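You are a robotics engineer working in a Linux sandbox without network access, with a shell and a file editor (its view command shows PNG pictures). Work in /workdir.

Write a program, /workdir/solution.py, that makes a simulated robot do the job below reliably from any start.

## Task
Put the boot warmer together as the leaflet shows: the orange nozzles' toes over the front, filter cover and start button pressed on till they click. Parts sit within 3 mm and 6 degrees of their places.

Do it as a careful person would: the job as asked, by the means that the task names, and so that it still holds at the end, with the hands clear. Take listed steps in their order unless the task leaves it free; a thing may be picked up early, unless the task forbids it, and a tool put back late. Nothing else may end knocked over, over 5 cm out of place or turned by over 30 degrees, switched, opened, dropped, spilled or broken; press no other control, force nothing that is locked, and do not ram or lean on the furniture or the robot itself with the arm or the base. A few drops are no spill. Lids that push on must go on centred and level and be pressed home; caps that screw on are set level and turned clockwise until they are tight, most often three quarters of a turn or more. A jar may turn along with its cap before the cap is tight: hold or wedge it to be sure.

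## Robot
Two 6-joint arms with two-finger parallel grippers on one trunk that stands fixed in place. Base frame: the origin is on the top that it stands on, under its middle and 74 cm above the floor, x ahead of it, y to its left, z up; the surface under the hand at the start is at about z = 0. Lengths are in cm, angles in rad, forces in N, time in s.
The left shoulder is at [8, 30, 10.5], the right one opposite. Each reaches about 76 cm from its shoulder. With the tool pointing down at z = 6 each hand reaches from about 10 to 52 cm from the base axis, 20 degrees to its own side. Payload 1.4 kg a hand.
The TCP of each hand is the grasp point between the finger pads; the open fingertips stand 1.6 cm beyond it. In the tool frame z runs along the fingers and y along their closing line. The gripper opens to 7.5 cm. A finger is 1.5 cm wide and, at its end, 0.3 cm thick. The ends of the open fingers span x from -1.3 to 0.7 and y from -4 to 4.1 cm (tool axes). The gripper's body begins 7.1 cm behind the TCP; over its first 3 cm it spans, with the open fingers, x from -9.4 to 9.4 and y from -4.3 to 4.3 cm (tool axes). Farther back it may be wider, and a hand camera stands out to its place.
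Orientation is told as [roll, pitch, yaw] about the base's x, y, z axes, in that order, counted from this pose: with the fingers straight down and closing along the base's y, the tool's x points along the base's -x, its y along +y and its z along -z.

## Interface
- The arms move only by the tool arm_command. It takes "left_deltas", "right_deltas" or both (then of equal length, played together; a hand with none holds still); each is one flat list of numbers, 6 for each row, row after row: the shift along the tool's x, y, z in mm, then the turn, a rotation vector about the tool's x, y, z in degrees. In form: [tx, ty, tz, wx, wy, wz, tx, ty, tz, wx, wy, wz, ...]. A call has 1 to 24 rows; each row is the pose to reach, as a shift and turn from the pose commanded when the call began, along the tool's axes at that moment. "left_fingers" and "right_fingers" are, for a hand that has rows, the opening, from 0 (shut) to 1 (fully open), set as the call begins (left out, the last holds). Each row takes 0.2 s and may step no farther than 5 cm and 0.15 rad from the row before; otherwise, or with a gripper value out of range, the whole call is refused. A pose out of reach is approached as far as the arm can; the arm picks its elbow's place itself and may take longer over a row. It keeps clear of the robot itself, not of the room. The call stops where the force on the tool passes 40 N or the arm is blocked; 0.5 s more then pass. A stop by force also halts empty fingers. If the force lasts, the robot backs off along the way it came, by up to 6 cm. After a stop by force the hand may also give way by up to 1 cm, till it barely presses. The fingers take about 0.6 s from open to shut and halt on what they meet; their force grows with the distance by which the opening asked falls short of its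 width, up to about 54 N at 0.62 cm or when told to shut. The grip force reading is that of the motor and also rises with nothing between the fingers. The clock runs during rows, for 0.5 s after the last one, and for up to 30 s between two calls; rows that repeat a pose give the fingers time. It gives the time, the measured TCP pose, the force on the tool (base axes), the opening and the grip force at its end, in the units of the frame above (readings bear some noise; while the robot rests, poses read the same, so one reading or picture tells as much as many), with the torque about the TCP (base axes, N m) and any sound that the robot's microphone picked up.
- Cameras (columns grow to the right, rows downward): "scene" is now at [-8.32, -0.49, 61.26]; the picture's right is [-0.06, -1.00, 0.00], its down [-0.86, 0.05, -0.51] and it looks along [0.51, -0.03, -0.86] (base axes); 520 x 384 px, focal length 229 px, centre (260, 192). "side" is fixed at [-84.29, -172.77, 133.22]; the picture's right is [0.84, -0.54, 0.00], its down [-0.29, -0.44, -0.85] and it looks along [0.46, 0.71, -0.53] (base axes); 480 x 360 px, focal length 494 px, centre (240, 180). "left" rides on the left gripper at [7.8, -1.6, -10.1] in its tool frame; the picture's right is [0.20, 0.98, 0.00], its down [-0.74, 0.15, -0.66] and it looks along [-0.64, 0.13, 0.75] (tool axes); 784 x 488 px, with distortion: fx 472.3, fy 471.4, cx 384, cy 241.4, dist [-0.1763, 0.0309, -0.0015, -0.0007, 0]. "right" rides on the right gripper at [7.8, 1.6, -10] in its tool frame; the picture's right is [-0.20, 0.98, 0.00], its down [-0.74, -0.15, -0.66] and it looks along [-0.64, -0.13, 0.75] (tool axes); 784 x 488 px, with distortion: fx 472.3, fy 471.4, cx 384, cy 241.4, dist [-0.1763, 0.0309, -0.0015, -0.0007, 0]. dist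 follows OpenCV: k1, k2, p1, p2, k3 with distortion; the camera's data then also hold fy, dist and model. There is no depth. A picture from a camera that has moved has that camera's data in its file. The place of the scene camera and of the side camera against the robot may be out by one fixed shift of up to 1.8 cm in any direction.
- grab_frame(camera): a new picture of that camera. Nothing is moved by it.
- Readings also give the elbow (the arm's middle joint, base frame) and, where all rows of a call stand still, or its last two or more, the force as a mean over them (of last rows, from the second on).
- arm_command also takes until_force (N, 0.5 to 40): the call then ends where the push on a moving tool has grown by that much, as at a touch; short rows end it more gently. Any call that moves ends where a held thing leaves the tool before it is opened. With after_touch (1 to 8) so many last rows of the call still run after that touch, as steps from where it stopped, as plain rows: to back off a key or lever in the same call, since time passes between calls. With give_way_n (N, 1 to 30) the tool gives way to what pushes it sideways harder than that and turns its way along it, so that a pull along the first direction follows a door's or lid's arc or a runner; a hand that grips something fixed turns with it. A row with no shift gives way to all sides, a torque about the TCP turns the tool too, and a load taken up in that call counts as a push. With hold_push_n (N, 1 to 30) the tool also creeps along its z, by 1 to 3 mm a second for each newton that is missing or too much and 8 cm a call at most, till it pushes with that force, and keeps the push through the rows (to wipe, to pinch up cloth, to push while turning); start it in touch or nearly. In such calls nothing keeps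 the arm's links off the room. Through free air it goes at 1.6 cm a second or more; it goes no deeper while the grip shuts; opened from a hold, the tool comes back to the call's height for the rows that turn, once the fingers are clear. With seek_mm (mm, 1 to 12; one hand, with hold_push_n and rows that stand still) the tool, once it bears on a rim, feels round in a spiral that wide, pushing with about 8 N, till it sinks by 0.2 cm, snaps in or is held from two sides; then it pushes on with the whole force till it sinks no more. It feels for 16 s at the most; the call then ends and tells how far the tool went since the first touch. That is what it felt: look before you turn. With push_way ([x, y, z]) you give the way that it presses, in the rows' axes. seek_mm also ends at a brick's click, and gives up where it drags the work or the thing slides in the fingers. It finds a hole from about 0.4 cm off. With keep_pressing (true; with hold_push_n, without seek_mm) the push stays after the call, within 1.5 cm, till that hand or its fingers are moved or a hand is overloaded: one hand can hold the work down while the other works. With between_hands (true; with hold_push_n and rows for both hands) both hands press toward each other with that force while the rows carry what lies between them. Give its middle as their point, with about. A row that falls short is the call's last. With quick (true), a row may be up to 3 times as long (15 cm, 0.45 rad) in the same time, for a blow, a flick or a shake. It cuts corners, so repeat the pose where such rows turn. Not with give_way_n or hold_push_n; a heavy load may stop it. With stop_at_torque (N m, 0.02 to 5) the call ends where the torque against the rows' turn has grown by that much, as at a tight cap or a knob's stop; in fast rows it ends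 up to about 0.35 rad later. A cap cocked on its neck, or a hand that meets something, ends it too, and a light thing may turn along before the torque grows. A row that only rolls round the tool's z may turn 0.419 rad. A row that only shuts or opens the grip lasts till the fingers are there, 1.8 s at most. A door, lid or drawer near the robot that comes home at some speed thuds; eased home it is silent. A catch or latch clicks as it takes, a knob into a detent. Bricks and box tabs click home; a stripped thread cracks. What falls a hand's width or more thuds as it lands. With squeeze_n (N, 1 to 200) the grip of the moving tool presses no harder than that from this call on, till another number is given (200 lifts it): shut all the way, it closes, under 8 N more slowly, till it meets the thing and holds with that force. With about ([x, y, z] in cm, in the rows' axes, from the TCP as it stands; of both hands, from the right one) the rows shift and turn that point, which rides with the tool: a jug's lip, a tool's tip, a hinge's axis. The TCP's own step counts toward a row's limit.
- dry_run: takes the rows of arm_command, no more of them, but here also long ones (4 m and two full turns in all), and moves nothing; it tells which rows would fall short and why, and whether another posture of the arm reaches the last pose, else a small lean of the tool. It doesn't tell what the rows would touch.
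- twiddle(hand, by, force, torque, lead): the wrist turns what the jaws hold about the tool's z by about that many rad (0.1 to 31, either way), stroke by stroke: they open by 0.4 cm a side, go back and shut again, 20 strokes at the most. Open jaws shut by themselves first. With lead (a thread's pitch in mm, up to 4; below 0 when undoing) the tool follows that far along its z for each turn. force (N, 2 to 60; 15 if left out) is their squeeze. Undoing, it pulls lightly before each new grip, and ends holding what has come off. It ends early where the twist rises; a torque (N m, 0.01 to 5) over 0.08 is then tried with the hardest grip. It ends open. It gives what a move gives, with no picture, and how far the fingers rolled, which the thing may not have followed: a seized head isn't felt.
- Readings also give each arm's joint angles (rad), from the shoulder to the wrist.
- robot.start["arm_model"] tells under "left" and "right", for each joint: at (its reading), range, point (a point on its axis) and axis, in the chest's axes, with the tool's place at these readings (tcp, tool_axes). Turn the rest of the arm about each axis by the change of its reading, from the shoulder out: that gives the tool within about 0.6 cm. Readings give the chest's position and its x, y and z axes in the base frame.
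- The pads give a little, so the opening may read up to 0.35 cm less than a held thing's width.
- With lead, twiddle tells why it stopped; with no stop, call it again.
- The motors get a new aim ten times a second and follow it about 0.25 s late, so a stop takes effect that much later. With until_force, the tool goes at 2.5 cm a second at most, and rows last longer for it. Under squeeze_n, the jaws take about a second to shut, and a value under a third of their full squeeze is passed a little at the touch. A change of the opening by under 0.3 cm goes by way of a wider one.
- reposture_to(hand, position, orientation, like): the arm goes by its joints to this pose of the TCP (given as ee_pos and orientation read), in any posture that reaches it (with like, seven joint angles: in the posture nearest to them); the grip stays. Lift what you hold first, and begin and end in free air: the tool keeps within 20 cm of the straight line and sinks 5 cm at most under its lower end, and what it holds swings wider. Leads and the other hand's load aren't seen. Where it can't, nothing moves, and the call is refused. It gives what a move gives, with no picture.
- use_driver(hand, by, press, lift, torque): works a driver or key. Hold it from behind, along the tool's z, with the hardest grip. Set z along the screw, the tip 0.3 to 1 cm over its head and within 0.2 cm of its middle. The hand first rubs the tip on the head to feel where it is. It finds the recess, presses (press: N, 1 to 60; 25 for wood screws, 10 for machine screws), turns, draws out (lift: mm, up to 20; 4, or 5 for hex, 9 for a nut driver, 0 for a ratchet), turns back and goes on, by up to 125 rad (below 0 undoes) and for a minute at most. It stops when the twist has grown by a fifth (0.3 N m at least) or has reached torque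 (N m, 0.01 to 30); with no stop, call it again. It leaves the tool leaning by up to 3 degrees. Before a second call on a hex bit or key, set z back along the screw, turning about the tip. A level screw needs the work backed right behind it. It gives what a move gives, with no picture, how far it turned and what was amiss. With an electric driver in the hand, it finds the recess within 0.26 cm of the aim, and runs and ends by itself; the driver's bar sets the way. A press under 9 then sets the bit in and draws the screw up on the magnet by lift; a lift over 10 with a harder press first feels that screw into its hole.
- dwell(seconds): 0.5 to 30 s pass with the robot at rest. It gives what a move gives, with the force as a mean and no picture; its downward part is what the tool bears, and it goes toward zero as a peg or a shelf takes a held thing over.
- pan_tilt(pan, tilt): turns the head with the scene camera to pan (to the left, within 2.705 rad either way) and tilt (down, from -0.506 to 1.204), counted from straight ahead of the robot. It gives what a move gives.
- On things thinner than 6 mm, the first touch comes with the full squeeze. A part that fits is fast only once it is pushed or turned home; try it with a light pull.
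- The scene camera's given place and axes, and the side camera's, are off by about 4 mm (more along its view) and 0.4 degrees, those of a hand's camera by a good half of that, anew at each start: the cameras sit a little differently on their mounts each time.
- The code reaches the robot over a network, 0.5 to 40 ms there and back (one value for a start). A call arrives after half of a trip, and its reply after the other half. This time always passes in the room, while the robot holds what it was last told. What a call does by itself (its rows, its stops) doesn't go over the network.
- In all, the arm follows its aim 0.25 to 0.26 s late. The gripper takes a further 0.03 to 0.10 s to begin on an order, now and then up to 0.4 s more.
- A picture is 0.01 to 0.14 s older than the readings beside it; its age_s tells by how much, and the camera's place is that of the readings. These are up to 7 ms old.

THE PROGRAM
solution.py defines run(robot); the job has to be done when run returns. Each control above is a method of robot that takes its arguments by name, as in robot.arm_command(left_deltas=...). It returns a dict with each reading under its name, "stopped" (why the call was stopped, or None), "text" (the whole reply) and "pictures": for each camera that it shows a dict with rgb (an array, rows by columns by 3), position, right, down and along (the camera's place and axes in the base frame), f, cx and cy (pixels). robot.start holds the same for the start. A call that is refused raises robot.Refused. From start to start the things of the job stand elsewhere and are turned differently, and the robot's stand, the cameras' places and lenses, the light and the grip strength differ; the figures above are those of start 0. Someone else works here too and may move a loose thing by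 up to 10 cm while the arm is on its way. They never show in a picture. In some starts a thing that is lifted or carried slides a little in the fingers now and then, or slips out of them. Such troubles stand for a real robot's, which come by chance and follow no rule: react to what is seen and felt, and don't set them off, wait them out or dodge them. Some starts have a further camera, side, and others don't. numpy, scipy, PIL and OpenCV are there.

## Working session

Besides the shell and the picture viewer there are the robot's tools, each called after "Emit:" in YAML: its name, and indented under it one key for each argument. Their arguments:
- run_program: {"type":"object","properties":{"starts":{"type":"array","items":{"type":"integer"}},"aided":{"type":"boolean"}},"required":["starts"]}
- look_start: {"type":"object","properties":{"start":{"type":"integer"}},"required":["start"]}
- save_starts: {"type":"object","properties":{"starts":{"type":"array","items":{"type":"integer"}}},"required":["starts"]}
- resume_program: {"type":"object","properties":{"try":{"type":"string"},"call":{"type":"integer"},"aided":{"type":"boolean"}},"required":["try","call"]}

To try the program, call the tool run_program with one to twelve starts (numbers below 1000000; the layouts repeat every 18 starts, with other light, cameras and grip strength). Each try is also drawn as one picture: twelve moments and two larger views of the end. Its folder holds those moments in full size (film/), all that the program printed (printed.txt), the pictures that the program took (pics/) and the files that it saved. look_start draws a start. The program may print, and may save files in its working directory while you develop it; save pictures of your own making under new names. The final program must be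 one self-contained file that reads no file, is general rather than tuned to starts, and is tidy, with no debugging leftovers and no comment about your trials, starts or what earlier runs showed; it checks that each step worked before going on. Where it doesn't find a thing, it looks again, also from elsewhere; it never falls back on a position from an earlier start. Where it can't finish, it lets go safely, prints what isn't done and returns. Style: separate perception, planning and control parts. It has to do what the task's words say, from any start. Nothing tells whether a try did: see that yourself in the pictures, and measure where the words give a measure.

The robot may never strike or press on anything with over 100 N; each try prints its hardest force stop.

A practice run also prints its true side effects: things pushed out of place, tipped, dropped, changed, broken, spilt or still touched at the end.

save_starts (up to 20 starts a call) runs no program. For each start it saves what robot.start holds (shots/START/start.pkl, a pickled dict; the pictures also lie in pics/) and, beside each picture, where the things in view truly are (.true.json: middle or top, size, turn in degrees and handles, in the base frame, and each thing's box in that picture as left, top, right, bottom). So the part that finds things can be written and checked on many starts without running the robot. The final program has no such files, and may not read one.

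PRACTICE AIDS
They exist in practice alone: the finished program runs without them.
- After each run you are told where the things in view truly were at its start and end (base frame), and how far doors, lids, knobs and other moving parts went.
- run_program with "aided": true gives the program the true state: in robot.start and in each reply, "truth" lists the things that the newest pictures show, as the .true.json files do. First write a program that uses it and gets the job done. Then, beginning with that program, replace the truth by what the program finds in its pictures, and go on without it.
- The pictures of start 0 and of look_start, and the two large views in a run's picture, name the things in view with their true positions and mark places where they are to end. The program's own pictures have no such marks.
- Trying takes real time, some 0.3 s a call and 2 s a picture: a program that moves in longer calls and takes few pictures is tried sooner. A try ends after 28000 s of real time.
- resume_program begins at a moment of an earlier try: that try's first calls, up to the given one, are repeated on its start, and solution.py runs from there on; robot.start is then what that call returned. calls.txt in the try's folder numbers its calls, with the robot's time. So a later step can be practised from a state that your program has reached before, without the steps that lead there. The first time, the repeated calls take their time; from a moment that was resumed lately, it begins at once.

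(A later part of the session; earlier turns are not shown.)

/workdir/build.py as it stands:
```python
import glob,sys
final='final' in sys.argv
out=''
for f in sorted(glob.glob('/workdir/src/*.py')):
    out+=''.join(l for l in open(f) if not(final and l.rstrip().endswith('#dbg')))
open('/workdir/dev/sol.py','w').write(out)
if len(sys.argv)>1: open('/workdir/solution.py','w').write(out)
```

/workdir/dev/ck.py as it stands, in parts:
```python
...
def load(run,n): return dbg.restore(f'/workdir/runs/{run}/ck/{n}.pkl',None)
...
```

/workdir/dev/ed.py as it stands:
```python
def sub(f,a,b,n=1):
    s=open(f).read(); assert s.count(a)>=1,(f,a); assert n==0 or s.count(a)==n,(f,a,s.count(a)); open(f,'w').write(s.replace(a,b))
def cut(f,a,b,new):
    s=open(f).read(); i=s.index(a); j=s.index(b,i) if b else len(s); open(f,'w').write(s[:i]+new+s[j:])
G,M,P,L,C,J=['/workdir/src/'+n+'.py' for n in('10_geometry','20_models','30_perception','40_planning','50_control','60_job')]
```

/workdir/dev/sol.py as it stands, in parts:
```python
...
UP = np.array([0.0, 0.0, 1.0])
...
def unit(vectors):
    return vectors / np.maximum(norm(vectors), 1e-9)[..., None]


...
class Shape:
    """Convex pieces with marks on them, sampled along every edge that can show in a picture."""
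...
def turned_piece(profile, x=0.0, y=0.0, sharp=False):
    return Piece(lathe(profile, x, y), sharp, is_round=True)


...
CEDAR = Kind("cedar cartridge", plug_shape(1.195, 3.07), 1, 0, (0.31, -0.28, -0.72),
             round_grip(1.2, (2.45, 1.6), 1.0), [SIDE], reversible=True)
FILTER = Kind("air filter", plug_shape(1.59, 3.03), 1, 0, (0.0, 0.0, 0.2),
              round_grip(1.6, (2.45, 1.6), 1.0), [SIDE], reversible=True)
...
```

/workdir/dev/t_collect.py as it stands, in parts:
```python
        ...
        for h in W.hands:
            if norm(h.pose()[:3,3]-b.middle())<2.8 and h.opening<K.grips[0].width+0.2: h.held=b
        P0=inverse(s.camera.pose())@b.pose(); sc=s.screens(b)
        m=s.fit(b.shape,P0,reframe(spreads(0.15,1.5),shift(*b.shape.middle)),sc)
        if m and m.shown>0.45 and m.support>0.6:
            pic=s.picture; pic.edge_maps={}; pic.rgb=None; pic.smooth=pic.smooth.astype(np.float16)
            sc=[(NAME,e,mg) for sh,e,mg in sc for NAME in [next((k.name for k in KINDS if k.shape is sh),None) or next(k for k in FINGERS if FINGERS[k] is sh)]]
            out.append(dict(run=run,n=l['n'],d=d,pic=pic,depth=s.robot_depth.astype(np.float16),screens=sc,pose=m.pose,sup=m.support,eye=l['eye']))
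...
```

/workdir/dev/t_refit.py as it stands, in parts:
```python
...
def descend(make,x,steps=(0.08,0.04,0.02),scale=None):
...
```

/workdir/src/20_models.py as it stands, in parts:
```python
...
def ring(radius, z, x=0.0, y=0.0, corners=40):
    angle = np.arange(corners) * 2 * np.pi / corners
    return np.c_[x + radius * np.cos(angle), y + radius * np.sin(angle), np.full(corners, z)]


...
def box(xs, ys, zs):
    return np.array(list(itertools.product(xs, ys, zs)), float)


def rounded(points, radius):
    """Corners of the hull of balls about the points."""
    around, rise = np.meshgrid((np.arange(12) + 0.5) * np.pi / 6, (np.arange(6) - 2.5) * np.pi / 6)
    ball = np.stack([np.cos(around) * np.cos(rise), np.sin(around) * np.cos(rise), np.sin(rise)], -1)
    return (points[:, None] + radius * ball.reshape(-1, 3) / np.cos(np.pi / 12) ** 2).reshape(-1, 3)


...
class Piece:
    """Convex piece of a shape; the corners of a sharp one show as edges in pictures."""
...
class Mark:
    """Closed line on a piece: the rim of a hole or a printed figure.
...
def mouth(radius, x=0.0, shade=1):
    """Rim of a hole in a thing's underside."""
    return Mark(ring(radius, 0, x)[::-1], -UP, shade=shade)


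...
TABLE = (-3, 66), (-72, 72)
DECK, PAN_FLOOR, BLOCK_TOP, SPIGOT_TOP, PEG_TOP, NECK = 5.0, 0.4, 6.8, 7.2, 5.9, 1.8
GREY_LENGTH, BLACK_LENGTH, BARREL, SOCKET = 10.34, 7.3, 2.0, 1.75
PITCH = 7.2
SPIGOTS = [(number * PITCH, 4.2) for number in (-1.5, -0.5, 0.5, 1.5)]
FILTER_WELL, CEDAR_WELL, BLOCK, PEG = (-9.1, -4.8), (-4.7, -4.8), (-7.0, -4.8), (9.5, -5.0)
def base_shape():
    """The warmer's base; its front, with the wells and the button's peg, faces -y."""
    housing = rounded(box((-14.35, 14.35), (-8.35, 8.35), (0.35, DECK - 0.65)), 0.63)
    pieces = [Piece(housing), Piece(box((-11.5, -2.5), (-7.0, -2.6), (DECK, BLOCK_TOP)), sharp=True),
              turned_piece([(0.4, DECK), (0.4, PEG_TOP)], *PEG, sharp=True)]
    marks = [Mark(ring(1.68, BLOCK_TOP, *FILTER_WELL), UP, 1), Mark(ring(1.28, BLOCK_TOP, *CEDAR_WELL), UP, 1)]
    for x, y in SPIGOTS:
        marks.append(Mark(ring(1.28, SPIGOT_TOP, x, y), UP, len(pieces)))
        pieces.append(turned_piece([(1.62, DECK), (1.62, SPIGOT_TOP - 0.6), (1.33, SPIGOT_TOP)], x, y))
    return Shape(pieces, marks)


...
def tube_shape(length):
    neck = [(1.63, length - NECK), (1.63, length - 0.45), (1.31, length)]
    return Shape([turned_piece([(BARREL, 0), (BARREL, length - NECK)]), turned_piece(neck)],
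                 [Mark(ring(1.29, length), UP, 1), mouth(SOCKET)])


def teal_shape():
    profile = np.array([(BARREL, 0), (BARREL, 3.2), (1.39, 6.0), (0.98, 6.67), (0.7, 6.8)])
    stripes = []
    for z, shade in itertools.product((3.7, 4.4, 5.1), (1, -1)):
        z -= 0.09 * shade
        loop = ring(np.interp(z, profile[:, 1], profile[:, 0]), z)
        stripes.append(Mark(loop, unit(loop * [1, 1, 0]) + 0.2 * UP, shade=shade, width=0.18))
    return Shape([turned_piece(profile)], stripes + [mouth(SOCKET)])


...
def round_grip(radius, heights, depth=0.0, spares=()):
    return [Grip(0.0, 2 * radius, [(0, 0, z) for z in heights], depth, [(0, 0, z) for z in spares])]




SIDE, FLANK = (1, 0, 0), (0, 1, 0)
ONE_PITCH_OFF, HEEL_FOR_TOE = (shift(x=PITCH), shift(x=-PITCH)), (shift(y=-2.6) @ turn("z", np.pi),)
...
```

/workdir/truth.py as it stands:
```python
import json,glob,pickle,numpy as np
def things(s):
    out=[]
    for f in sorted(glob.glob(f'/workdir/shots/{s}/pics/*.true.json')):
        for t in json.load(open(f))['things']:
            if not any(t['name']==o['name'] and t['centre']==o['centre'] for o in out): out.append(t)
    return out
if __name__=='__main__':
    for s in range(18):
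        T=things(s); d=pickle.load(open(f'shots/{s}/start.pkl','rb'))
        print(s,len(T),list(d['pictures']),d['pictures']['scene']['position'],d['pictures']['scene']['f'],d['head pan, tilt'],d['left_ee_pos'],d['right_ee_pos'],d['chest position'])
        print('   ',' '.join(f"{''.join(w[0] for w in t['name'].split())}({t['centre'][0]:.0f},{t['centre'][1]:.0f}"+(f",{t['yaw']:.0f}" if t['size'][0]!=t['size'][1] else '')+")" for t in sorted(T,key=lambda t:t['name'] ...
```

```bash
cd /workdir/dev && python3 - <<'EOF'
from ed import *
sub(M,'''for z in spares])]




SIDE''','''for z in spares])]


SIDE''')
EOF
cd /workdir && python3 build.py && cd dev && time python3 t_det.py $(seq 0 17) 2>&1 | cut -c1-220
```

```text
0 6.8s 12 ['fing:0.98/0.6 fing:0.97/0.6', '[ 0.2 -0.2]', 'L[ 54. -13.]'] missing ora fil gre bla 
1 5.8s 9 ['fing:0.99/0.6 fing:0.97/0.6', '[0.1 0.2]', 'L[55. 11.]'] missing ora tea sta gre bla 
2 6.3s 12 ['fing:0.98/0.6 fing:0.97/0.6', '[-0.  0.]', 'L[55.  6.]'] missing ced fil gre bla 
3 5.9s 13 ['fing:0.97/0.6 fing:0.95/0.6', '[0.1 0.2]', 'L[55.  2.]'] missing ora sta gre bla 
4 6.2s 11 ['fing:0.96/0.6 fing:0.95/0.6', '[0.2 0.1]', 'L[55.  3.]'] missing ora sta gre bla 
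5 6.8s 13 ['fing:0.96/0.6 fing:0.98/0.5', '[ 0.1 -0.2]', 'L[ 55. -15.]'] missing ora fil gre bla 
6 5.9s 10 ['fing:0.99/0.6 fing:0.92/0.6', '[ 0.1 -0.1]', 'L[54. -7.]'] missing tea sta air gre bla 
7 5.8s 12 ['fing:0.96/0.5 fing:0.96/0.6', '[0. 0.]', 'L[55.  7.]'] missing ora tea sta gre bla 
8 6.3s 11 ['fing:0.99/0.7 fing:0.97/0.7', '[0. 0.]', 'L[54. -4.]'] missing ora tea sta fil bla 
9 7.1s 10 ['fing:0.91/0.7 fing:0.98/0.6', '[0.2 0.1]', 'L[ 50. -16.]'] missing ced fil air gre bla 
10 5.9s 13 ['fing:0.98/0.6 fing:0.96/0.5', '[0.1 0.1]', 'L[53. 20.]'] missing ora tea sta gre 
11 5.1s 13 ['fing:0.98/0.6 fing:0.98/0.5', '[0.1 0.1]', 'L[55. -6.]'] missing ced gre 
12 5.5s 15 ['fing:0.99/0.6 fing:0.95/0.7', '[0.2 0. ]', 'L[56. 16.]'] missing ora bla 
13 6.5s 10 ['fing:0.95/0.5 fing:0.97/0.6', '[0.1 0. ]', 'L[51. -6.]'] missing sta ced fil gre bla 
14 6.3s 13 ['fing:0.96/0.7 fing:0.96/0.7', '[0.1 0. ]', 'L[50. -8.]'] missing ced fil gre 
15 6.8s 10 ['fing:0.93/0.6 fing:0.96/0.7', '[ 0.2 -0.1]', 'L[ 55. -12.]'] missing ora ced fil air gre bla 
16 6.0s 12 ['fing:0.94/0.5 fing:0.95/0.5', '[ 0.2 -0.2]', 'L[ 55. -25.]'] missing ced air gre bla 
17 6.2s 12 ['fing:0.97/0.7 fing:0.98/0.6', '[ 0.2 -0.1]', 'L[ 55. -10.]'] missing ced fil gre bla 
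real	1m52.160s
user	2m0.744s
sys	0m1.751s
```

```bash
cd /workdir && sed -n '481,921p' src/30_perception.py
```

```text
        covariance = covariance + 1e-9 * np.eye(6)
        prior, mean, scatter = np.linalg.inv(covariance), np.zeros(6), covariance
        for step in [b for b in (8.0, 5.0, 3.0) if b < blur] + [2.0, 1.2]:
            twists = self.random.multivariate_normal(mean, scatter, 1500 if blur > 8 else 600, method="eigh")
            twists[0] = mean
            pixels = self.picture.project(carry(placed @ from_twist(twists), points))
            scores = self.picture.edginess(pixels, normals, step).mean(1) - 0.003 * (twists @ prior * twists).sum(1)
            best = twists[np.argsort(-scores)[:len(twists) // 22]]
            mean, scatter = best[:len(best) // 3].mean(0), 1.2 * np.cov(best.T) + 1e-4 * covariance
        return mean

    def fit(self, shape, expected, covariance, screens):
        """Fits a shape, expected at a pose in the camera's frame, to the edges; None if it is out of view."""
        placed = expected
        samples, shown = self.outline(shape, placed, screens)
        if len(samples) < 12:
            return None
        rates = self.pixel_rates(shape, placed, samples, self.trace(shape, placed, samples)[1])
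        doubt = np.sqrt(np.percentile((rates @ covariance * rates).sum(1), 80))
        if doubt > 1.8:
            placed = expected @ from_twist(self.explore(shape, placed, samples, covariance, doubt))
        for number, sigma in enumerate((2.5, 2.0, 1.5, 1.2, 1.2)):
            if number in (0, 2):
                samples, shown = self.outline(shape, placed, screens)
                if len(samples) < 12:
                    return None
            pixels, normals, lengths = self.trace(shape, placed, samples)
            offsets, contrast = self.picture.nearest_edges(pixels, normals, shape.shade[samples], sigma)
            lengths = np.minimum(lengths / 8, 1)
            weights = edge_weight(offsets, contrast, sigma) * lengths / 1.2 ** 2
            rates = self.pixel_rates(shape, placed, samples, normals)
            information, pull = rates.T @ (rates * weights[:, None]), rates.T @ (offsets * weights)
            twist = to_twist(inverse(expected) @ placed)
            step = np.linalg.solve(np.eye(6) + covariance @ information, covariance @ pull - twist)
            placed, pull = placed @ from_twist(step), pull - information @ step
        on_edge = contrast ** 4 / (contrast ** 4 + 0.014 ** 4) / (1 + (offsets / 1.1) ** 4)
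        return Match(placed, information, pull, float(on_edge @ lengths / lengths.sum()), shown)

    def likeness(self, colour, pixels, fallen=False, shaded=False):
        """How well these pixels suit a colour given against the table's, from 0 to 1.

        What has fallen catches more light; white, and what may be in the hand's shadow, can be much darker.
        """
        if self.colours is None:
            logs = np.log(cv2.GaussianBlur(self.picture.rgb, (0, 0), 0.8) + 8)
            colours = np.dstack([logs[..., 0] - logs[..., 1], logs[..., 2] - logs[..., 1], logs.mean(2)])
            self.colours = colours - self.table_colour(colours)
        scatter = np.array([0.09, 0.09, 0.36 + 0.14 * fallen]) + np.array([0.2, 0.2, 0.25]) * norm(np.array(colour[:2]))
        offsets = self.colours[self.picture.cells(pixels)] - colour - 0.2 * fallen * UP
        offsets[..., 2] -= np.clip(offsets[..., 2], -0.7 * (shaded or colour[2] > 0), 0)
        return np.exp(-0.5 * norm(offsets / scatter) ** 2)

    def table_colour(self, colours):
        points = carry(inverse(self.camera.pose()), box(np.arange(5, 52), np.arange(-45, 46), [0]))
        shown = self.in_view(points, self.screens(None))
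        seen = colours[self.picture.cells(self.picture.project(points[shown]))] if shown.sum() > 30 else colours.reshape(-1, 3)
        low, high = np.percentile(seen[:, 2], (50, 90))
        return np.median(seen[(seen[:, 2] >= low) & (seen[:, 2] <= high)], 0)

    def colour_match(self, kind, placed, screens, shaded=False):
        """How well the colour within the outline suits a kind; None if too little of it is in view."""
        shape = kind.shape
        inner = carry(placed, shape.middle + 0.7 * (shape.skin - shape.middle))
        shown, fallen = self.in_view(inner, screens), lean_of(self.camera.pose() @ placed) > 0.5
        if shown.mean() < 0.25:
            return None
        return self.likeness(kind.colour, self.picture.project(inner[shown]), fallen, shaded).mean()

    def has_colour(self, body, match):
        """Whether the colour within a match does not speak against the body."""
        colour = self.colour_match(body.kind, match.pose, self.screens(body), self.camera is not self.world.scene_camera)
        return colour is None or colour > 0.07

    def coarseness(self, placed):
        """Size of a pixel at a pose in the camera's frame."""
        return norm(placed[:3, 3]) / self.picture.focal[0]

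    def on_table(self, kind, placed, screens):
        """Whether what surrounds a thing at this pose in the room has the table's colour."""
        x, y, _ = carry(placed, kind.shape.middle)
        around = carry(inverse(self.camera.pose()), ring(kind.shape.radius + 1.5, 0, x, y))
        shown = self.in_view(around, screens)
        return shown.sum() < 8 or np.percentile(self.likeness((0, 0, -0.2), self.picture.project(around[shown])), 70) > 0.3

    @staticmethod
    def grid_step(kind):
        return float(np.clip(kind.shape.radius / 7, 0.5, 1.3))

    def guesses(self, kind, rest, spots, count):
        """The likeliest poses of a kind that rests in that way on one of the spots."""
        shape, view, step = kind.shape, inverse(self.camera.pose()), self.grid_step(kind)
        middles = carry(view, spots + carry(rest, shape.middle))
        inner = ring(min(0.3 * shape.radius, 0.8 * shape.high[1]), 0, corners=6)
        around = self.picture.project(middles[:, None] + inner @ view[:3, :3].T)
        colour = self.likeness(kind.colour, around, lean_of(rest) > 0.5).mean(1)
        keep = np.nonzero(self.in_view(middles, self.screens(None)) & (colour > 0.12))[0]
        upright_round = kind.symmetry == 0 and abs(rest[2, 2]) > 0.99
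        yaws = np.arange(0, 2 * np.pi / max(kind.symmetry * (rest[2, 2] > 0.99), 1), 1.3 * step / shape.radius)
        yaws = np.zeros(1) if upright_round else yaws
        keep = keep[np.argsort(-colour[keep])[:60000 // len(yaws)]]
        if len(keep) == 0:
            return []
        blur = float(np.clip(np.round(0.4 * step * self.picture.focal[0] / np.median(middles[keep, 2])), 1.2, 8.0))
        poses = pose(position=spots[keep])[:, None] @ turn("z", yaws) @ rest
        scores = np.array([self.template_scores(shape, view @ poses[:, i], blur) for i in range(len(yaws))]).T
        scores += 0.15 * colour[keep, None]
        guesses = []
        while len(guesses) < count and scores.max() > 0:
            spot, yaw = np.unravel_index(np.argmax(scores), scores.shape)
            guesses.append(poses[spot, yaw])
            near = norm(spots[keep] - spots[keep[spot]]) < max(1.5, 0.25 * shape.radius)
            scores[np.ix_(near, np.cos(yaws - yaws[yaw]) > 0.7)] = 0
        return guesses

    def template_scores(self, shape, poses, blur):
        ways = unit(inverse(poses)[:, :3, 3] - shape.middle)
        sectors = np.round(np.c_[np.arctan2(ways[:, 1], ways[:, 0]), np.arcsin(ways[:, 2])] / (10 * DEG)).astype(int)
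        codes = sectors[:, 0] * 100 + sectors[:, 1]
        _, first, which = np.unique(codes, return_index=True, return_inverse=True)
        samples = np.array([shape.template(*sectors[i]) for i in first])[which]
        axes = np.swapaxes(poses[:, :3, :3], 1, 2)
        pixels, normals, _ = self.picture.trace(shape.points[samples] @ axes + poses[:, None, :3, 3], shape.steps[samples] @ axes)
        return self.picture.edginess(pixels, normals, blur).mean(1)

    def rate(self, kind, guess, slack, screens):
        """Fits a kind near a pose in the room, with a slack along the room's axes; returns the merit and the match."""
        slack = reframe(slack, pose(guess[:3, :3].T, kind.shape.middle))
        match = self.fit(kind.shape, inverse(self.camera.pose()) @ guess, slack, screens)
        colour = self.colour_match(kind, match.pose, screens) if match else None
        if colour is None:
            return 0.0, None
        by_shape = np.clip(1 - 2.2 * self.coarseness(match.pose), 0.45, 0.8)
        dbg.candidate(kind, guess, match, colour, match.support * min(1, by_shape + colour) * min(1, 0.3 + match.shown))  #dbg
        return match.support * min(1, by_shape + colour) * min(1, 0.3 + match.shown), match

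    def find_on_table(self, kind, rests):
        """Candidates for a kind that rests on the table in one of these ways."""
        finds, screens, step = [], self.screens(None), self.grid_step(kind)
        spots = box(*(np.arange(*span, step) for span in TABLE), [0])
        slack = spreads(step * np.array([0.8, 0.8, 0.24]), (0.4, 0.4, 75 * step / kind.shape.radius))
        for rest in rests:
            for guess in self.guesses(kind, rest, spots, 4 + 3 * kind.count):
                merit, match = self.rate(kind, guess, slack, screens)
                if match and self.on_table(kind, guess, screens):
                    found = self.camera.pose() @ match.pose
                    level = turn("z", yaw_of(found @ inverse(guess))) @ guess
                    level[:2, 3] = found[:2, 3]
                    finds.append(Find(kind, merit - 0.02 * lean_of(level), level, match))
        return finds

    def find_on_base(self, kind, seats):
        """Candidates for a kind that has fallen on the base, against it or into one of the seats.

        With so many poses to choose from, a chance match is likelier, so their merit is marked down.
        """
        base, screens, step = self.world.base, self.screens(None), self.grid_step(kind)
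        spots = box(np.arange(-19, 19, step), np.arange(-13, 13, step), [0])
        spots[:, 2] = np.where((np.abs(spots) < BASE.shape.high + 1).all(1), DECK + 0.8, 0.5)
        slack = spreads((0.7, 0.7, 1.2), (10, 10, 75 * step / kind.shape.radius))
        rated = [self.rate(kind, guess, slack, screens) for rest in kind.rests(propped=True)
                 for guess in self.guesses(kind, rest, carry(base.pose(), spots), 3)]
        rated += [self.rate(kind, base.pose() @ seat @ shift(z=height), share * slack, screens)
                  for seat in seats for height, share in ((0, 0.02), (1, 0.3), (2, 1.0))]
        placed = [(merit, self.camera.pose() @ match.pose, match) for merit, match in rated if match]
        return [Find(kind, merit - 0.03 - 0.02 * lean_of(found), found, match, base) for merit, found, match in placed]


class World:
    """What is known of the room: the arms, the cameras and the things."""

    GOOD_SUPPORT, FAIR_SUPPORT, POOR_SUPPORT = 0.72, 0.55, 0.42
    GOOD_MERIT, FAIR_MERIT = 0.68, 0.45

    def __init__(self, start):
        self.estimator = Filter()
        self.hands = [Hand(name, start, self.estimator) for name in ("left", "right")]
        self.scene_camera = SceneCamera(self.estimator)
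        self.plates = [Plate(hand) for hand in self.hands]
        self.bodies = []
        self.steps = leaflet_steps()
        self.slots = [slot for step in self.steps for slot in step]
        self.phantoms = []  # kind and place of what a close look did not bear out

    def other(self, hand):
        return self.hands[1 - self.hands.index(hand)]

    def all_of(self, kind):
        return [body for body in self.bodies if body.kind is kind]

    @property
    def base(self):
        return self.all_of(BASE)[0]

    def on_base(self):
        return [body for body in self.bodies if isinstance(body.parent, Body)]

    def adrift(self, kind):
        """The things of a kind that are lost, and neither held nor taken to be on their seats."""
        return [body for body in self.all_of(kind) if body.lost and not body.seated and body.parent not in self.hands]

    def doubted(self):
        """The things that are due for a close look, those that have just turned up first."""
        return sorted((body for body in self.bodies if body.doubted), key=lambda body: body.lost)

    def missing(self):
        """The kinds of which not all are accounted for."""
        return [kind for kind in KINDS if len(self.all_of(kind)) - len(self.adrift(kind)) < kind.count]

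    def give_up(self, body):
        """Takes it that a close look has not borne a body out."""
        body.lost = True
        self.phantoms.append((body.kind, body.middle()))

    def disproofs(self, kind, point):
        """How often a close look has not found that kind at a point."""
        return sum(what is kind and norm(spot - point) < max(1.5, 0.3 * kind.shape.radius) for what, spot in self.phantoms)

    def sight(self, camera, data):
        picture = Picture(data)
        camera.take(picture)
        return Sight(picture, camera, self)

    def match(self, sight, thing, extra=0.0):
        """Fits a thing within its uncertainty; a search that ends clearly worse than it began is undone."""
        expected, floor, screens = inverse(sight.camera.pose()) @ thing.pose(), self.floor(sight, thing), sight.screens(thing)
        found = sight.fit(thing.shape, expected, self.estimator.uncertainty(thing, sight.camera) + extra + floor, screens)
        plain = sight.fit(thing.shape, expected, floor, screens) if found and found.support < 0.85 else None
        return plain if plain and plain.support > max(found.support + 0.08, 0.65) else found

    def floor(self, sight, thing):
        """What a picture cannot tell of a thing's pose, however clear its edges."""
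        eye = inverse(thing.pose()) @ sight.camera.pose()
        ray = thing.shape.middle - eye[:3, 3]
        floor = spreads(0.01 + 0.15 * norm(ray) / sight.picture.focal[0], 0.1)
        floor[:3, :3] += np.outer(ray, ray) * (0.012 / thing.shape.radius) ** 2
        return floor

    def fuse(self, sight, thing, match):
        self.estimator.fuse(thing, sight.camera, match, self.floor(sight, thing))

    def refresh(self, sight, subject=None):
        """Refines all that a picture shows, the biggest first; tells whether it shows the subject."""
        eye = sight.camera.pose()[:3, 3]
        bodies = sorted((body for body in self.bodies if body.kind is not LEAFLET),
                        key=lambda body: -body.shape.radius / norm(body.middle() - eye))
        if sight.camera is not self.scene_camera and not self.bears_out(sight, bodies):
            dbg.log("DOUBT", sight.camera.name)  #dbg
            sight.camera.parent.doubt()
        seen = [body for body in bodies if self.track(sight, body, body is subject)]
        self.drop_doubles()
        return subject in seen and not subject.lost

    def drop_doubles(self):
        """Where two bodies have been fitted to one thing, one that lies loose must be elsewhere."""
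        for first, second in itertools.permutations(self.bodies, 2):
            if first.kind is second.kind and second.parent is None and not first.lost:
                second.lost |= norm(first.middle() - second.middle()) < 2.5

    def bears_out(self, sight, bodies):
        """Whether a picture agrees with the things on the table; if not, its camera is not where it seems."""
        votes = []
        for body in bodies:
            match = self.match(sight, body) if body.parent is None and not body.lost else None
            if match and match.shown > 0.4:
                votes.append(match.support > 0.65)
            if votes.count(True) == 2 or votes.count(False) == 2:
                break
        return votes.count(False) < 2

    def track(self, sight, body, closely):
        """Refines a body's pose and tells whether it was seen; it may have moved a little, or be lost."""
        match, slack = self.match(sight, body), None
        if match is None or isinstance(body.parent, Body) and body.parent.lost:
            return False
        held = body.parent in self.hands
        clear_view = match.shown > 0.15 if closely else match.shown > 0.4 and not held
        if clear_view and (closely or not body.seated):
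            match, slack = self.rematch(sight, body, match, (0.9, 0.7) if closely else (0.75, 0.6), 0.65)
        elif held and match.shown > 0.25 and sight.camera is not self.scene_camera:
            match, slack = self.rematch(sight, body, match, (0.7,), 0.9)
        if match.shown > 0.5 and match.support < 0.88:
            match = self.realign(sight, body, match)
        dbg.tracked(sight, body, match, slack)  #dbg
        if body.seated and clear_view and match.support < self.GOOD_SUPPORT:
            body.lost |= not sight.has_colour(body, match)
        if match.support < (self.GOOD_SUPPORT if body.lost else self.FAIR_SUPPORT):
            body.lost |= clear_view and (closely or match.support < self.POOR_SUPPORT)
            return False
        if body.lost and not (clear_view and self.can_be(sight, body, match)):
            return False
        if slack is not None:
            body.loosen(slack)
            body.seated = False
        at_rest = body.parent is None and slack is None and not body.lost and body.kind is not BASE
        if not (at_rest and sight.camera is self.scene_camera):  # the same view would only repeat its errors
            self.fuse(sight, body, match)
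        body.lost = False
        return True

    def rematch(self, sight, body, match, enough, least):
        """A clearly better match, near or farther off, with the slack that it takes; else the given one.

        Each search is made unless the support is enough for it, and its match must have the least support.
        """
        taken, expected = None, carry(match.pose, body.shape.skin)
        for slack, support in zip((body.slack(), 9 * body.slack()), enough):
            other = self.match(sight, body, slack) if match.support < support else None
            if other is None or other.support < max(match.support + 0.08, least) or other.shown < 0.6 * match.shown:
                continue
            aside = norm(np.cross(unit(expected), carry(other.pose, body.shape.skin))).max()
            if aside > 0.35 if body.seated else self.can_be(sight, body, other):
                match, taken = other, slack
        return match, taken

    def realign(self, sight, body, match):
        """Moves a body to one of its kind's aliases if that suits the picture clearly better; returns the better match."""
        play = 0.2 * body.slack() if body.kind is ORANGE and body.parent is None else np.zeros((6, 6))
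        for step in body.kind.aliases:
            other = sight.fit(body.shape, match.pose @ step, self.floor(sight, body) + play, sight.screens(body))
            dbg.realigned(sight, body, match, other)  #dbg
            if other and other.support > match.support + 0.11 and other.shown > 0.6 * match.shown:
                body.local, body.seated = body.local @ step, False
                body.loosen(play)
                return other
        return match

    def can_be(self, sight, body, match):
        """Whether a match of a loose body has its colour and a place that is free for it."""
        if body.seated or body.parent in self.hands:
            return True
        placed = sight.camera.pose() @ match.pose
        return sight.has_colour(body, match) and self.has_room(sight, body.kind, placed, body, body.parent is not None)

    def hear(self, hand, sound):
        """A snap latches the part that is nearest to the hand, and a pop undoes that."""
        parts = self.all_of(BUTTON) + self.all_of(COVER)
        for word in re.findall("snap|click|pop", sound) if parts else []:
            min(parts, key=lambda part: norm(part.middle() - hand.pose()[:3, 3])).latched = word != "pop"

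    def see_robot(self, sight):
        """Learns how a camera sits from the parts of the robot that it sees."""
        for part in self.plates if sight.camera is self.scene_camera else [Jaws(sight.camera.parent)]:
            match = self.match(sight, part)
            dbg.tracked(sight, part, match)  #dbg
            if match and match.support > self.FAIR_SUPPORT:
                self.estimator.fuse(part, sight.camera, match, spreads(0.06, 0.6))

    def has_room(self, sight, kind, placed, itself=None, on_base=False):
        """Whether a thing can be at this pose: not in another or in line with it, in the robot or behind the leaflet.

        Small things fit under a boot nozzle's toe. The head's camera is not believed where a close look has found nothing.
        """
        skin, middle, eye = carry(placed, kind.shape.skin), carry(placed, kind.shape.middle), sight.camera.pose()[:3, 3]
        if sight.camera is self.scene_camera and self.disproofs(kind, middle):
            return False
        balls = np.vstack([POLE_BALLS[:1]] + [hand.foot() for hand in self.hands])
        if (norm(skin[:, None] - balls[:, :3]) < balls[:, 3] - 2).any():
            return False
        for leaflet in self.all_of(LEAFLET):
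            x, y, z = carry(inverse(leaflet.pose()), skin).T
            if ((x > 0.5 + z) & (np.abs(y) < leaflet.shape.high[1])).any():
                return False
        others = [body for body in self.bodies if body.located and body.kind is not LEAFLET
                  and (itself is None or itself not in (body, body.parent))]
        if any(body.kind is kind and norm(np.cross(unit(middle - eye), body.middle() - eye)) < 1.5 for body in others):
            return False
        cores = [(body.shape, carry(inverse(body.pose()), (skin + middle) / 2)) for body in others]
        if on_base:
            return all(shape.distance(core).mean() > -0.6 for shape, core in cores)
        return all((shape.distance if shape is ORANGE.shape else shape.box_distance)(core).min() > 0 for shape, core in cores)

    def admits(self, sight, find):
        return find.kind in self.missing() and self.has_room(sight, find.kind, find.pose, on_base=find.base is not None)

    def discover(self, sight, caution=0.45):
        """Looks through a picture for what is missing, and returns the doubtful finds.

        What was seen before may have fallen over, or on the base. The coarser a find's pixels,
        the more caution asks of it.
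        """
        for kinds in ([BASE], [LEAFLET, PAN], KINDS[3:], KINDS[2:]):
            finds = []
            for kind in filter(kinds.__contains__, self.missing()):
                finds += sight.find_on_table(kind, kind.rests() if self.adrift(kind) else kind.rests()[:1])
                if kind.grips and self.adrift(kind) and self.base.located and sight.camera is not self.scene_camera:
                    finds += sight.find_on_base(kind, [slot.seat for slot in self.slots if slot.kind is kind and not slot.part])
            for find in sorted(finds, key=lambda find: -find.merit):
                coarseness = sight.coarseness(find.match.pose) * min(1, 6 / find.kind.shape.radius)
                enough = self.GOOD_MERIT + caution * coarseness + 0.05 * self.disproofs(find.kind, find.middle())
                if find.merit > enough and self.admits(sight, find):
                    self.adopt(sight, find)
        return [find for find in finds if find.merit > self.FAIR_MERIT and self.admits(sight, find)]

    def adopt(self, sight, find):
        if self.adrift(find.kind):
            body = min(self.adrift(find.kind), key=lambda body: norm(body.middle() - find.middle()))
            body.doubted = find.base is not None or lean_of(find.pose) > 0.1
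        else:
            body = Body(find.kind, self.estimator)
            self.bodies.append(body)
        body.set_down(find.pose, 3.0, 10)
        if find.base:
            body.attach(find.base, inverse(find.base.pose()) @ find.pose, spreads(3.0, 10))
        self.fuse(sight, body, find.match)
        doubt = sight.coarseness(find.match.pose) + 2 * (1 - find.match.support * find.match.shown)
        body.loosen(body.slack() if find.base else body.sliding(doubt, 20 * doubt / find.kind.shape.radius))


class SearchMap:
    """Where on the table or on the base the missing things are likeliest to be."""

    def __init__(self, world, overview):
        self.spots = box(np.arange(0, 64, 2.5), np.arange(-66, 67, 2.5), [1.5])
        self.chance = np.where(overview.shows(self.spots), 0.1, 1.0)
        adrift = [body for kind in KINDS for body in world.adrift(kind)]
        for body in world.bodies:
            local = carry(inverse(body.pose()), self.spots)
            if body in adrift:
                self.chance += 3 * self.around(body.middle(), 9)
            elif body.kind is LEAFLET:
                self.chance[(local[:, 0] > 0) & (np.abs(local[:, 1]) < body.shape.high[1])] = 0
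            elif body.kind is BASE:
                deck = body.shape.box_distance(local) < 0.5
                self.spots[deck, 2] = DECK + 2.5
                self.chance[deck] = (self.chance[deck] + 1) * bool(adrift)

    def around(self, point, radius):
        return np.exp(-0.5 * (norm((self.spots - point)[:, :2]) / radius) ** 2)

    def note(self, finds, weight):
        """Raises the chances at doubtful finds."""
        for find in finds:
            self.chance = np.maximum(self.chance, weight * find.merit ** 3 * self.around(find.middle(), 2.5))

    def best_spot(self):
        spot = self.spots[np.argmax(np.exp(-0.5 * (cdist(self.spots, self.spots) / 7) ** 2) @ self.chance)]
        self.chance[norm(self.spots - spot) < 9] *= 0.2
        return spot

    def rule_out(self, sight):
        self.chance[sight.shows(self.spots) & (norm(self.spots - sight.camera.pose()[:3, 3]) < 50)] *= 0.1
```

```bash
cd /workdir/dev && cat > /tmp/det_old.py <<'EOF'
import sol,sys
from sol import *
CEDAR.shape=Shape([turned_piece([(1.195,0),(1.195,3.07)],sharp=True)],gap=0.2)
FILTER.shape=Shape([turned_piece([(1.59,0),(1.59,3.03)],sharp=True)],gap=0.2)
sys.argv=['x']+[str(i) for i in range(18)]
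import runpy; runpy.run_path('t_det.py',run_name='__main__')
EOF
python3 - <<'EOF'
import pickle,numpy as np
A=pickle.load(open('cand.pkl','rb'))
for n in('cedar cartridge','air filter'):
    print(n,'true',[ (s,round(max(a[6] for a in A if a[0]==s and a[1]==n and a[2]),2)) for s in range(18) if any(a[0]==s and a[1]==n and a[2] for a in A)])
    print('   false',sorted([round(a[6],2) for a in A if a[1]==n and not a[2]])[-8:])
EOF
PYTHONPATH=.:$PYTHONPATH python3 /tmp/det_old.py | sed 's/.*missing//' | tr '\n' '|'; python3 - <<'EOF'
import pickle,numpy as np
A=pickle.load(open('cand.pkl','rb'))
print()
for n in('cedar cartridge','air filter'):
    print(n,'true',[ (s,round(max(a[6] for a in A if a[0]==s and a[1]==n and a[2]),2)) for s in range(18) if any(a[0]==s and a[1]==n and a[2] for a in A)])
    print('   false',sorted([round(a[6],2) for a in A if a[1]==n and not a[2]])[-8:])
EOF
```

```text
cedar cartridge true [(0, 0.91), (1, 0.94), (3, np.float64(0.95)), (4, np.float64(0.89)), (5, 0.91), (6, 0.97), (7, 0.98), (8, 0.97), (9, np.float64(0.73)), (10, 0.97), (12, 0.97), (13, np.float64(0.4)), (15, np.float64(0.78))]
   false [np.float64(0.78), 0.78, 0.78, 0.79, np.float64(0.79), 0.8, 0.85, 0.86]
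air filter true [(0, 0.95), (1, 0.94), (2, 0.96), (3, 0.96), (4, 0.96), (5, 0.96), (6, 0.79), (7, 0.96), (8, 0.95), (10, 0.93), (11, 0.94), (12, 0.97), (13, 0.96), (14, 0.97), (15, 0.73), (17, 0.96)]
   false [np.float64(0.95), np.float64(0.95), np.float64(0.98), 0.98, 0.98, 0.99, 0.99, 0.99]
 ora ced fil gre bla | ora tea sta gre bla | ced fil gre bla | ora sta gre bla | ora sta ced gre bla | ora ced fil gre bla | tea sta gre bla | ora tea sta gre bla | ora tea sta fil bla | ced fil gre bla | ora tea sta gre | ced gre | ora bla | sta ced fil gre bla | ced fil gre | ora ced fil air gre bla | ced air gre bla | ced fil gre bla |
cedar cartridge true [(0, 0.85), (1, 0.92), (3, np.float64(0.92)), (4, np.float64(0.84)), (5, 0.88), (6, 0.96), (7, 0.98), (8, 0.94), (9, np.float64(0.63)), (10, 0.97), (12, 0.97), (13, np.float64(0.31)), (15, np.float64(0.72))]
   false [0.75, 0.76, 0.76, 0.76, 0.76, 0.78, 0.8, 0.8]
air filter true [(0, 0.95), (1, 0.92), (2, 0.95), (3, 0.96), (4, 0.95), (5, 0.96), (6, 0.84), (7, 0.95), (8, 0.95), (9, 0.85), (10, 0.91), (11, 0.93), (12, 0.97), (13, 0.94), (14, 0.96), (15, 0.79), (17, 0.95)]
   false [np.float64(0.95), 0.98, 0.98, np.float64(0.99), 0.99, 0.99, 0.99, 0.99]
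```

```bash
cd /workdir && python3 build.py dev && ls dev/exp.py dev/faults.json 2>&1; cd dev && (time python3 t_collect.py BLACK black '032*' > /tmp/collect_black.txt 2>&1) 2>&1 | grep real; cat /tmp/collect_black.txt
```

```text
ls: cannot access 'dev/exp.py': No such file or directory
ls: cannot access 'dev/faults.json': No such file or directory
real	0m27.529s
black tube 137 0.8329952944666311
```

```bash
cd /workdir/dev && cat > /tmp/tube.py <<'EOF'
from t_refit import *
K=vars(sol)[os.environ['KIND']]
def make(barrel,length,shoulder,neck,cham,top,hole,bev_top,bev_bot):
    body=[(barrel-max(bev_bot,0.001),0),(barrel,max(bev_bot,0.001)),(barrel,shoulder-max(bev_top,0.001)),(barrel-max(bev_top,0.001),shoulder)]
    n=[(neck,shoulder),(neck,length-cham),(top,length)]
    return Shape([turned_piece(body),turned_piece(n)],[Mark(ring(hole,length),UP,1),mouth(SOCKET)])
L=K.shape.high[2]
x=descend(make,[2.0,L,L-1.8,1.63,0.45,1.31,1.29,0.0,0.0],steps=(0.06,0.03))
EOF
time KIND=BLACK PYTHONPATH=.:$PYTHONPATH python3 /tmp/tube.py; python3 t_collect.py GREY grey '032*'; time KIND=GREY PYTHONPATH=.:$PYTHONPATH python3 /tmp/tube.py
```

```text
start 0.7163 0.833
0.06 0.4707 0.878 [0.683 0.745 0.851] [2.0, 7.36, 5.56, 1.63, 0.21, 1.37, 1.29, 0.0, 0.0]
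0.03 0.4439 0.885 [0.678 0.778 0.855] [2.0, 7.36, 5.56, 1.63, 0.21, 1.4, 1.32, 0.0, 0.03]
grey tube 118 0.85876925489878
start 0.5683 0.859
0.06 0.4598 0.88 [0.679 0.793 0.855] [2.0, 10.34, 8.54, 1.63, 0.27, 1.37, 1.29, 0.0, 0.0]
0.03 0.4556 0.88 [0.672 0.799 0.852] [2.0, 10.34, 8.54, 1.63, 0.24, 1.37, 1.29, 0.03, 0.0]
real	0m51.235s
user	0m50.576s
sys	0m0.604s

real	0m47.337s
user	0m47.160s
sys	0m0.262s
```

```bash
cd /workdir/dev && sed -e 's/sc=s.screens(b)$/sc=s.screens(b)/' -e "s/sc=\[(NAME,e,mg) for sh,e,mg in sc/sc=sc+[(r.shape,inverse(m.pose@r.local),-0.1) for r in W.on_base() if K is BASE]\n            sc=[(NAME,e,mg) for sh,e,mg in sc/" -e 's/d<(28 if any(norm(h\[3\]\[:3,3\]-mid)<3 for h in l\[.hands.\]) else 21)/d<(28 if K in (BASE,PAN) or any(norm(h[3][:3,3]-mid)<3 for h in l["hands"]) else 21)/' -e 's/if norm(h.pose()\[:3,3\]-b.middle())<2.8 and/if K.grips and norm(h.pose()[:3,3]-b.middle())<2.8 and/' t_collect.py > t_collect2.py && sed -i 's/m.shown>0.45/m.shown>(0.3 if K is BASE else 0.45)/' t_collect2.py && python3 t_collect2.py BASE base '032*' && python3 t_collect2.py TEAL teal '032*' && python3 t_collect2.py COVER cover '032*' && python3 t_collect2.py PAN pan '032*' && python3 t_collect2.py BUTTON button '032*'
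```

```text
base 81 0.8441096707062486
teal nozzle 124 0.8939117833013435
filter cover 104 0.8905124281369396
drip pan 80 0.9208834717847338
start button 81 0.968053933886648
```

```bash
cd /workdir/dev && cat > /tmp/base.py <<'EOF'
from t_refit import *
def make(r,cham,top,hole,stop,btop,wf,wc,hx,hy,deck,bx0,bx1,by0,by1):
    housing = rounded(box((-hx, hx), (-hy, hy), (0.35, deck - 0.65)), 0.63)
    pieces = [Piece(housing), Piece(box((bx0, bx1), (by0, by1), (DECK, btop)), sharp=True),
              turned_piece([(0.4, DECK), (0.4, PEG_TOP)], *PEG, sharp=True)]
    marks = [Mark(ring(wf, btop, *FILTER_WELL), UP, 1), Mark(ring(wc, btop, *CEDAR_WELL), UP, 1)]
    for x, y in SPIGOTS:
        marks.append(Mark(ring(hole, stop, x, y), UP, len(pieces)))
        pieces.append(turned_piece([(r, DECK), (r, stop - cham), (top, stop)], x, y))
    return Shape(pieces, marks)
x=descend(make,[1.62,0.6,1.33,1.28,7.2,6.8,1.68,1.28,14.35,8.35,5.0,-11.5,-2.5,-7.0,-2.6],steps=(0.06,0.03))
EOF
cat > /tmp/teal.py <<'EOF'
from t_refit import *
def make(r0,z1,r2,z2,r3,z3,r4,z4,s0,s1,s2,w):
    profile = np.array([(r0, 0), (r0, z1), (r2, z2), (r3, z3), (r4, z4)])
    stripes = []
    for z, shade in itertools.product((s0,s1,s2), (1, -1)):
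        z -= w * shade
        loop = ring(np.interp(z, profile[:, 1], profile[:, 0]), z)
        stripes.append(Mark(loop, unit(loop * [1, 1, 0]) + 0.2 * UP, shade=shade, width=0.18))
    return Shape([turned_piece(profile)], stripes + [mouth(SOCKET)])
x=descend(make,[2.0,3.2,1.39,6.0,0.98,6.67,0.7,6.8,3.7,4.4,5.1,0.09],steps=(0.06,0.03))
EOF
(time KIND=BASE PYTHONPATH=.:$PYTHONPATH timeout 550 python3 /tmp/base.py) > /tmp/base.txt 2>&1 &
(time KIND=TEAL PYTHONPATH=.:$PYTHONPATH timeout 550 python3 /tmp/teal.py) > /tmp/teal.txt 2>&1; wait; cat /tmp/base.txt /tmp/teal.txt
```

```text
start 0.6325 0.844
0.06 0.5728 0.864 [0.662 0.749 0.84 ] [1.62, 0.48, 1.27, 1.28, 7.2, 6.74, 1.68, 1.28, 14.35, 8.35, 5.0, -11.5, -2.56, -7.0, -2.6]
0.03 0.5653 0.865 [0.651 0.748 0.848] [1.65, 0.48, 1.3, 1.28, 7.2, 6.74, 1.68, 1.28, 14.35, 8.35, 5.0, -11.5, -2.53, -7.0, -2.6]

real	2m4.571s
user	2m2.939s
sys	0m0.610s
start 0.3844 0.893
0.06 0.346 0.907 [0.689 0.81  0.887] [2.0, 3.08, 1.39, 6.0, 0.98, 6.67, 0.76, 6.8, 3.7, 4.4, 5.1, 0.09]
0.03 0.3129 0.917 [0.781 0.845 0.895] [2.0, 3.08, 1.39, 6.03, 0.98, 6.67, 0.79, 6.8, 3.7, 4.4, 5.1, 0.12]

real	1m4.474s
user	1m2.575s
sys	0m0.909s
```

```bash
cd /workdir/dev && python3 t_bias.py '032*' && python3 - <<'EOF'
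from ed import *
sub(M,'(1.63, length - 0.45), (1.31, length)]','(1.63, length - 0.23), (1.38, length)]')
sub(M,'Mark(ring(1.29, length), UP, 1)','Mark(ring(1.3, length), UP, 1)')
sub(M,'10.34, 7.3, 2.0, 1.75','10.34, 7.36, 2.0, 1.75')
sub(M,'(BARREL, 3.2), (1.39, 6.0), (0.98, 6.67), (0.7, 6.8)','(BARREL, 3.08), (1.39, 6.03), (0.98, 6.67), (0.79, 6.8)')
sub(M,'z -= 0.09 * shade','z -= 0.11 * shade')
sub(M,'(1.62, DECK), (1.62, SPIGOT_TOP - 0.6), (1.33, SPIGOT_TOP)','(1.64, DECK), (1.64, SPIGOT_TOP - 0.48), (1.3, SPIGOT_TOP)')
sub(M,'5.0, 0.4, 6.8, 7.2, 5.9, 1.8','5.0, 0.4, 6.75, 7.2, 5.9, 1.8')
EOF
cd .. && python3 build.py dev && cd dev && echo && python3 t_bias.py '032*'
```

```text
drip pan         19 ray,fwd,side,z,support [-0.023 -0.022  0.026  0.001  0.937] [0.1  0.07 0.04 0.08 0.05]
cedar cartridge  15 ray,fwd,side,z,support [-0.094 -0.065 -0.005  0.056  0.962] [0.06 0.06 0.04 0.04 0.03]
filter cover     20 ray,fwd,side,z,support [ 0.033  0.04  -0.015  0.004  0.857] [0.05 0.04 0.07 0.03 0.02]
start button     21 ray,fwd,side,z,support [-0.034 -0.038  0.007  0.012  0.987] [0.09 0.08 0.05 0.07 0.04]
grey tube        30 ray,fwd,side,z,support [-0.047 -0.056 -0.011  0.022  0.873] [0.05 0.06 0.05 0.03 0.04]
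teal nozzle      30 ray,fwd,side,z,support [-0.031 -0.018  0.003  0.026  0.873] [0.05 0.04 0.05 0.04 0.04]
black tube       30 ray,fwd,side,z,support [-0.087 -0.082  0.002  0.028  0.789] [0.13 0.13 0.06 0.04 0.07]
orange nozzle    29 ray,fwd,side,z,support [-0.048 -0.045 -0.022 -0.024  0.897] [0.16 0.16 0.08 0.06 0.09]
air filter       9 ray,fwd,side,z,support [ 0.095  0.011  0.005 -0.061  0.83 ] [0.14 0.05 0.03 0.21 0.14]

drip pan         19 ray,fwd,side,z,support [-0.023 -0.022  0.026  0.001  0.937] [0.1  0.07 0.04 0.08 0.05]
cedar cartridge  15 ray,fwd,side,z,support [-0.094 -0.065 -0.005  0.056  0.962] [0.06 0.06 0.04 0.04 0.03]
filter cover     20 ray,fwd,side,z,support [ 0.033  0.04  -0.015  0.004  0.857] [0.05 0.04 0.07 0.03 0.02]
start button     21 ray,fwd,side,z,support [-0.034 -0.038  0.007  0.012  0.987] [0.09 0.08 0.05 0.07 0.04]
grey tube        30 ray,fwd,side,z,support [-0.024 -0.043 -0.01   0.008  0.893] [0.05 0.06 0.05 0.03 0.03]
teal nozzle      30 ray,fwd,side,z,support [-0.022 -0.011  0.002  0.019  0.963] [0.05 0.05 0.05 0.04 0.02]
black tube       30 ray,fwd,side,z,support [-0.005 -0.019 -0.001 -0.04   0.818] [0.11 0.12 0.06 0.04 0.08]
orange nozzle    29 ray,fwd,side,z,support [-0.048 -0.045 -0.022 -0.024  0.897] [0.16 0.16 0.08 0.06 0.09]
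air filter       9 ray,fwd,side,z,support [ 0.095  0.005  0.005 -0.061  0.83 ] [0.14 0.05 0.03 0.2  0.11]
```

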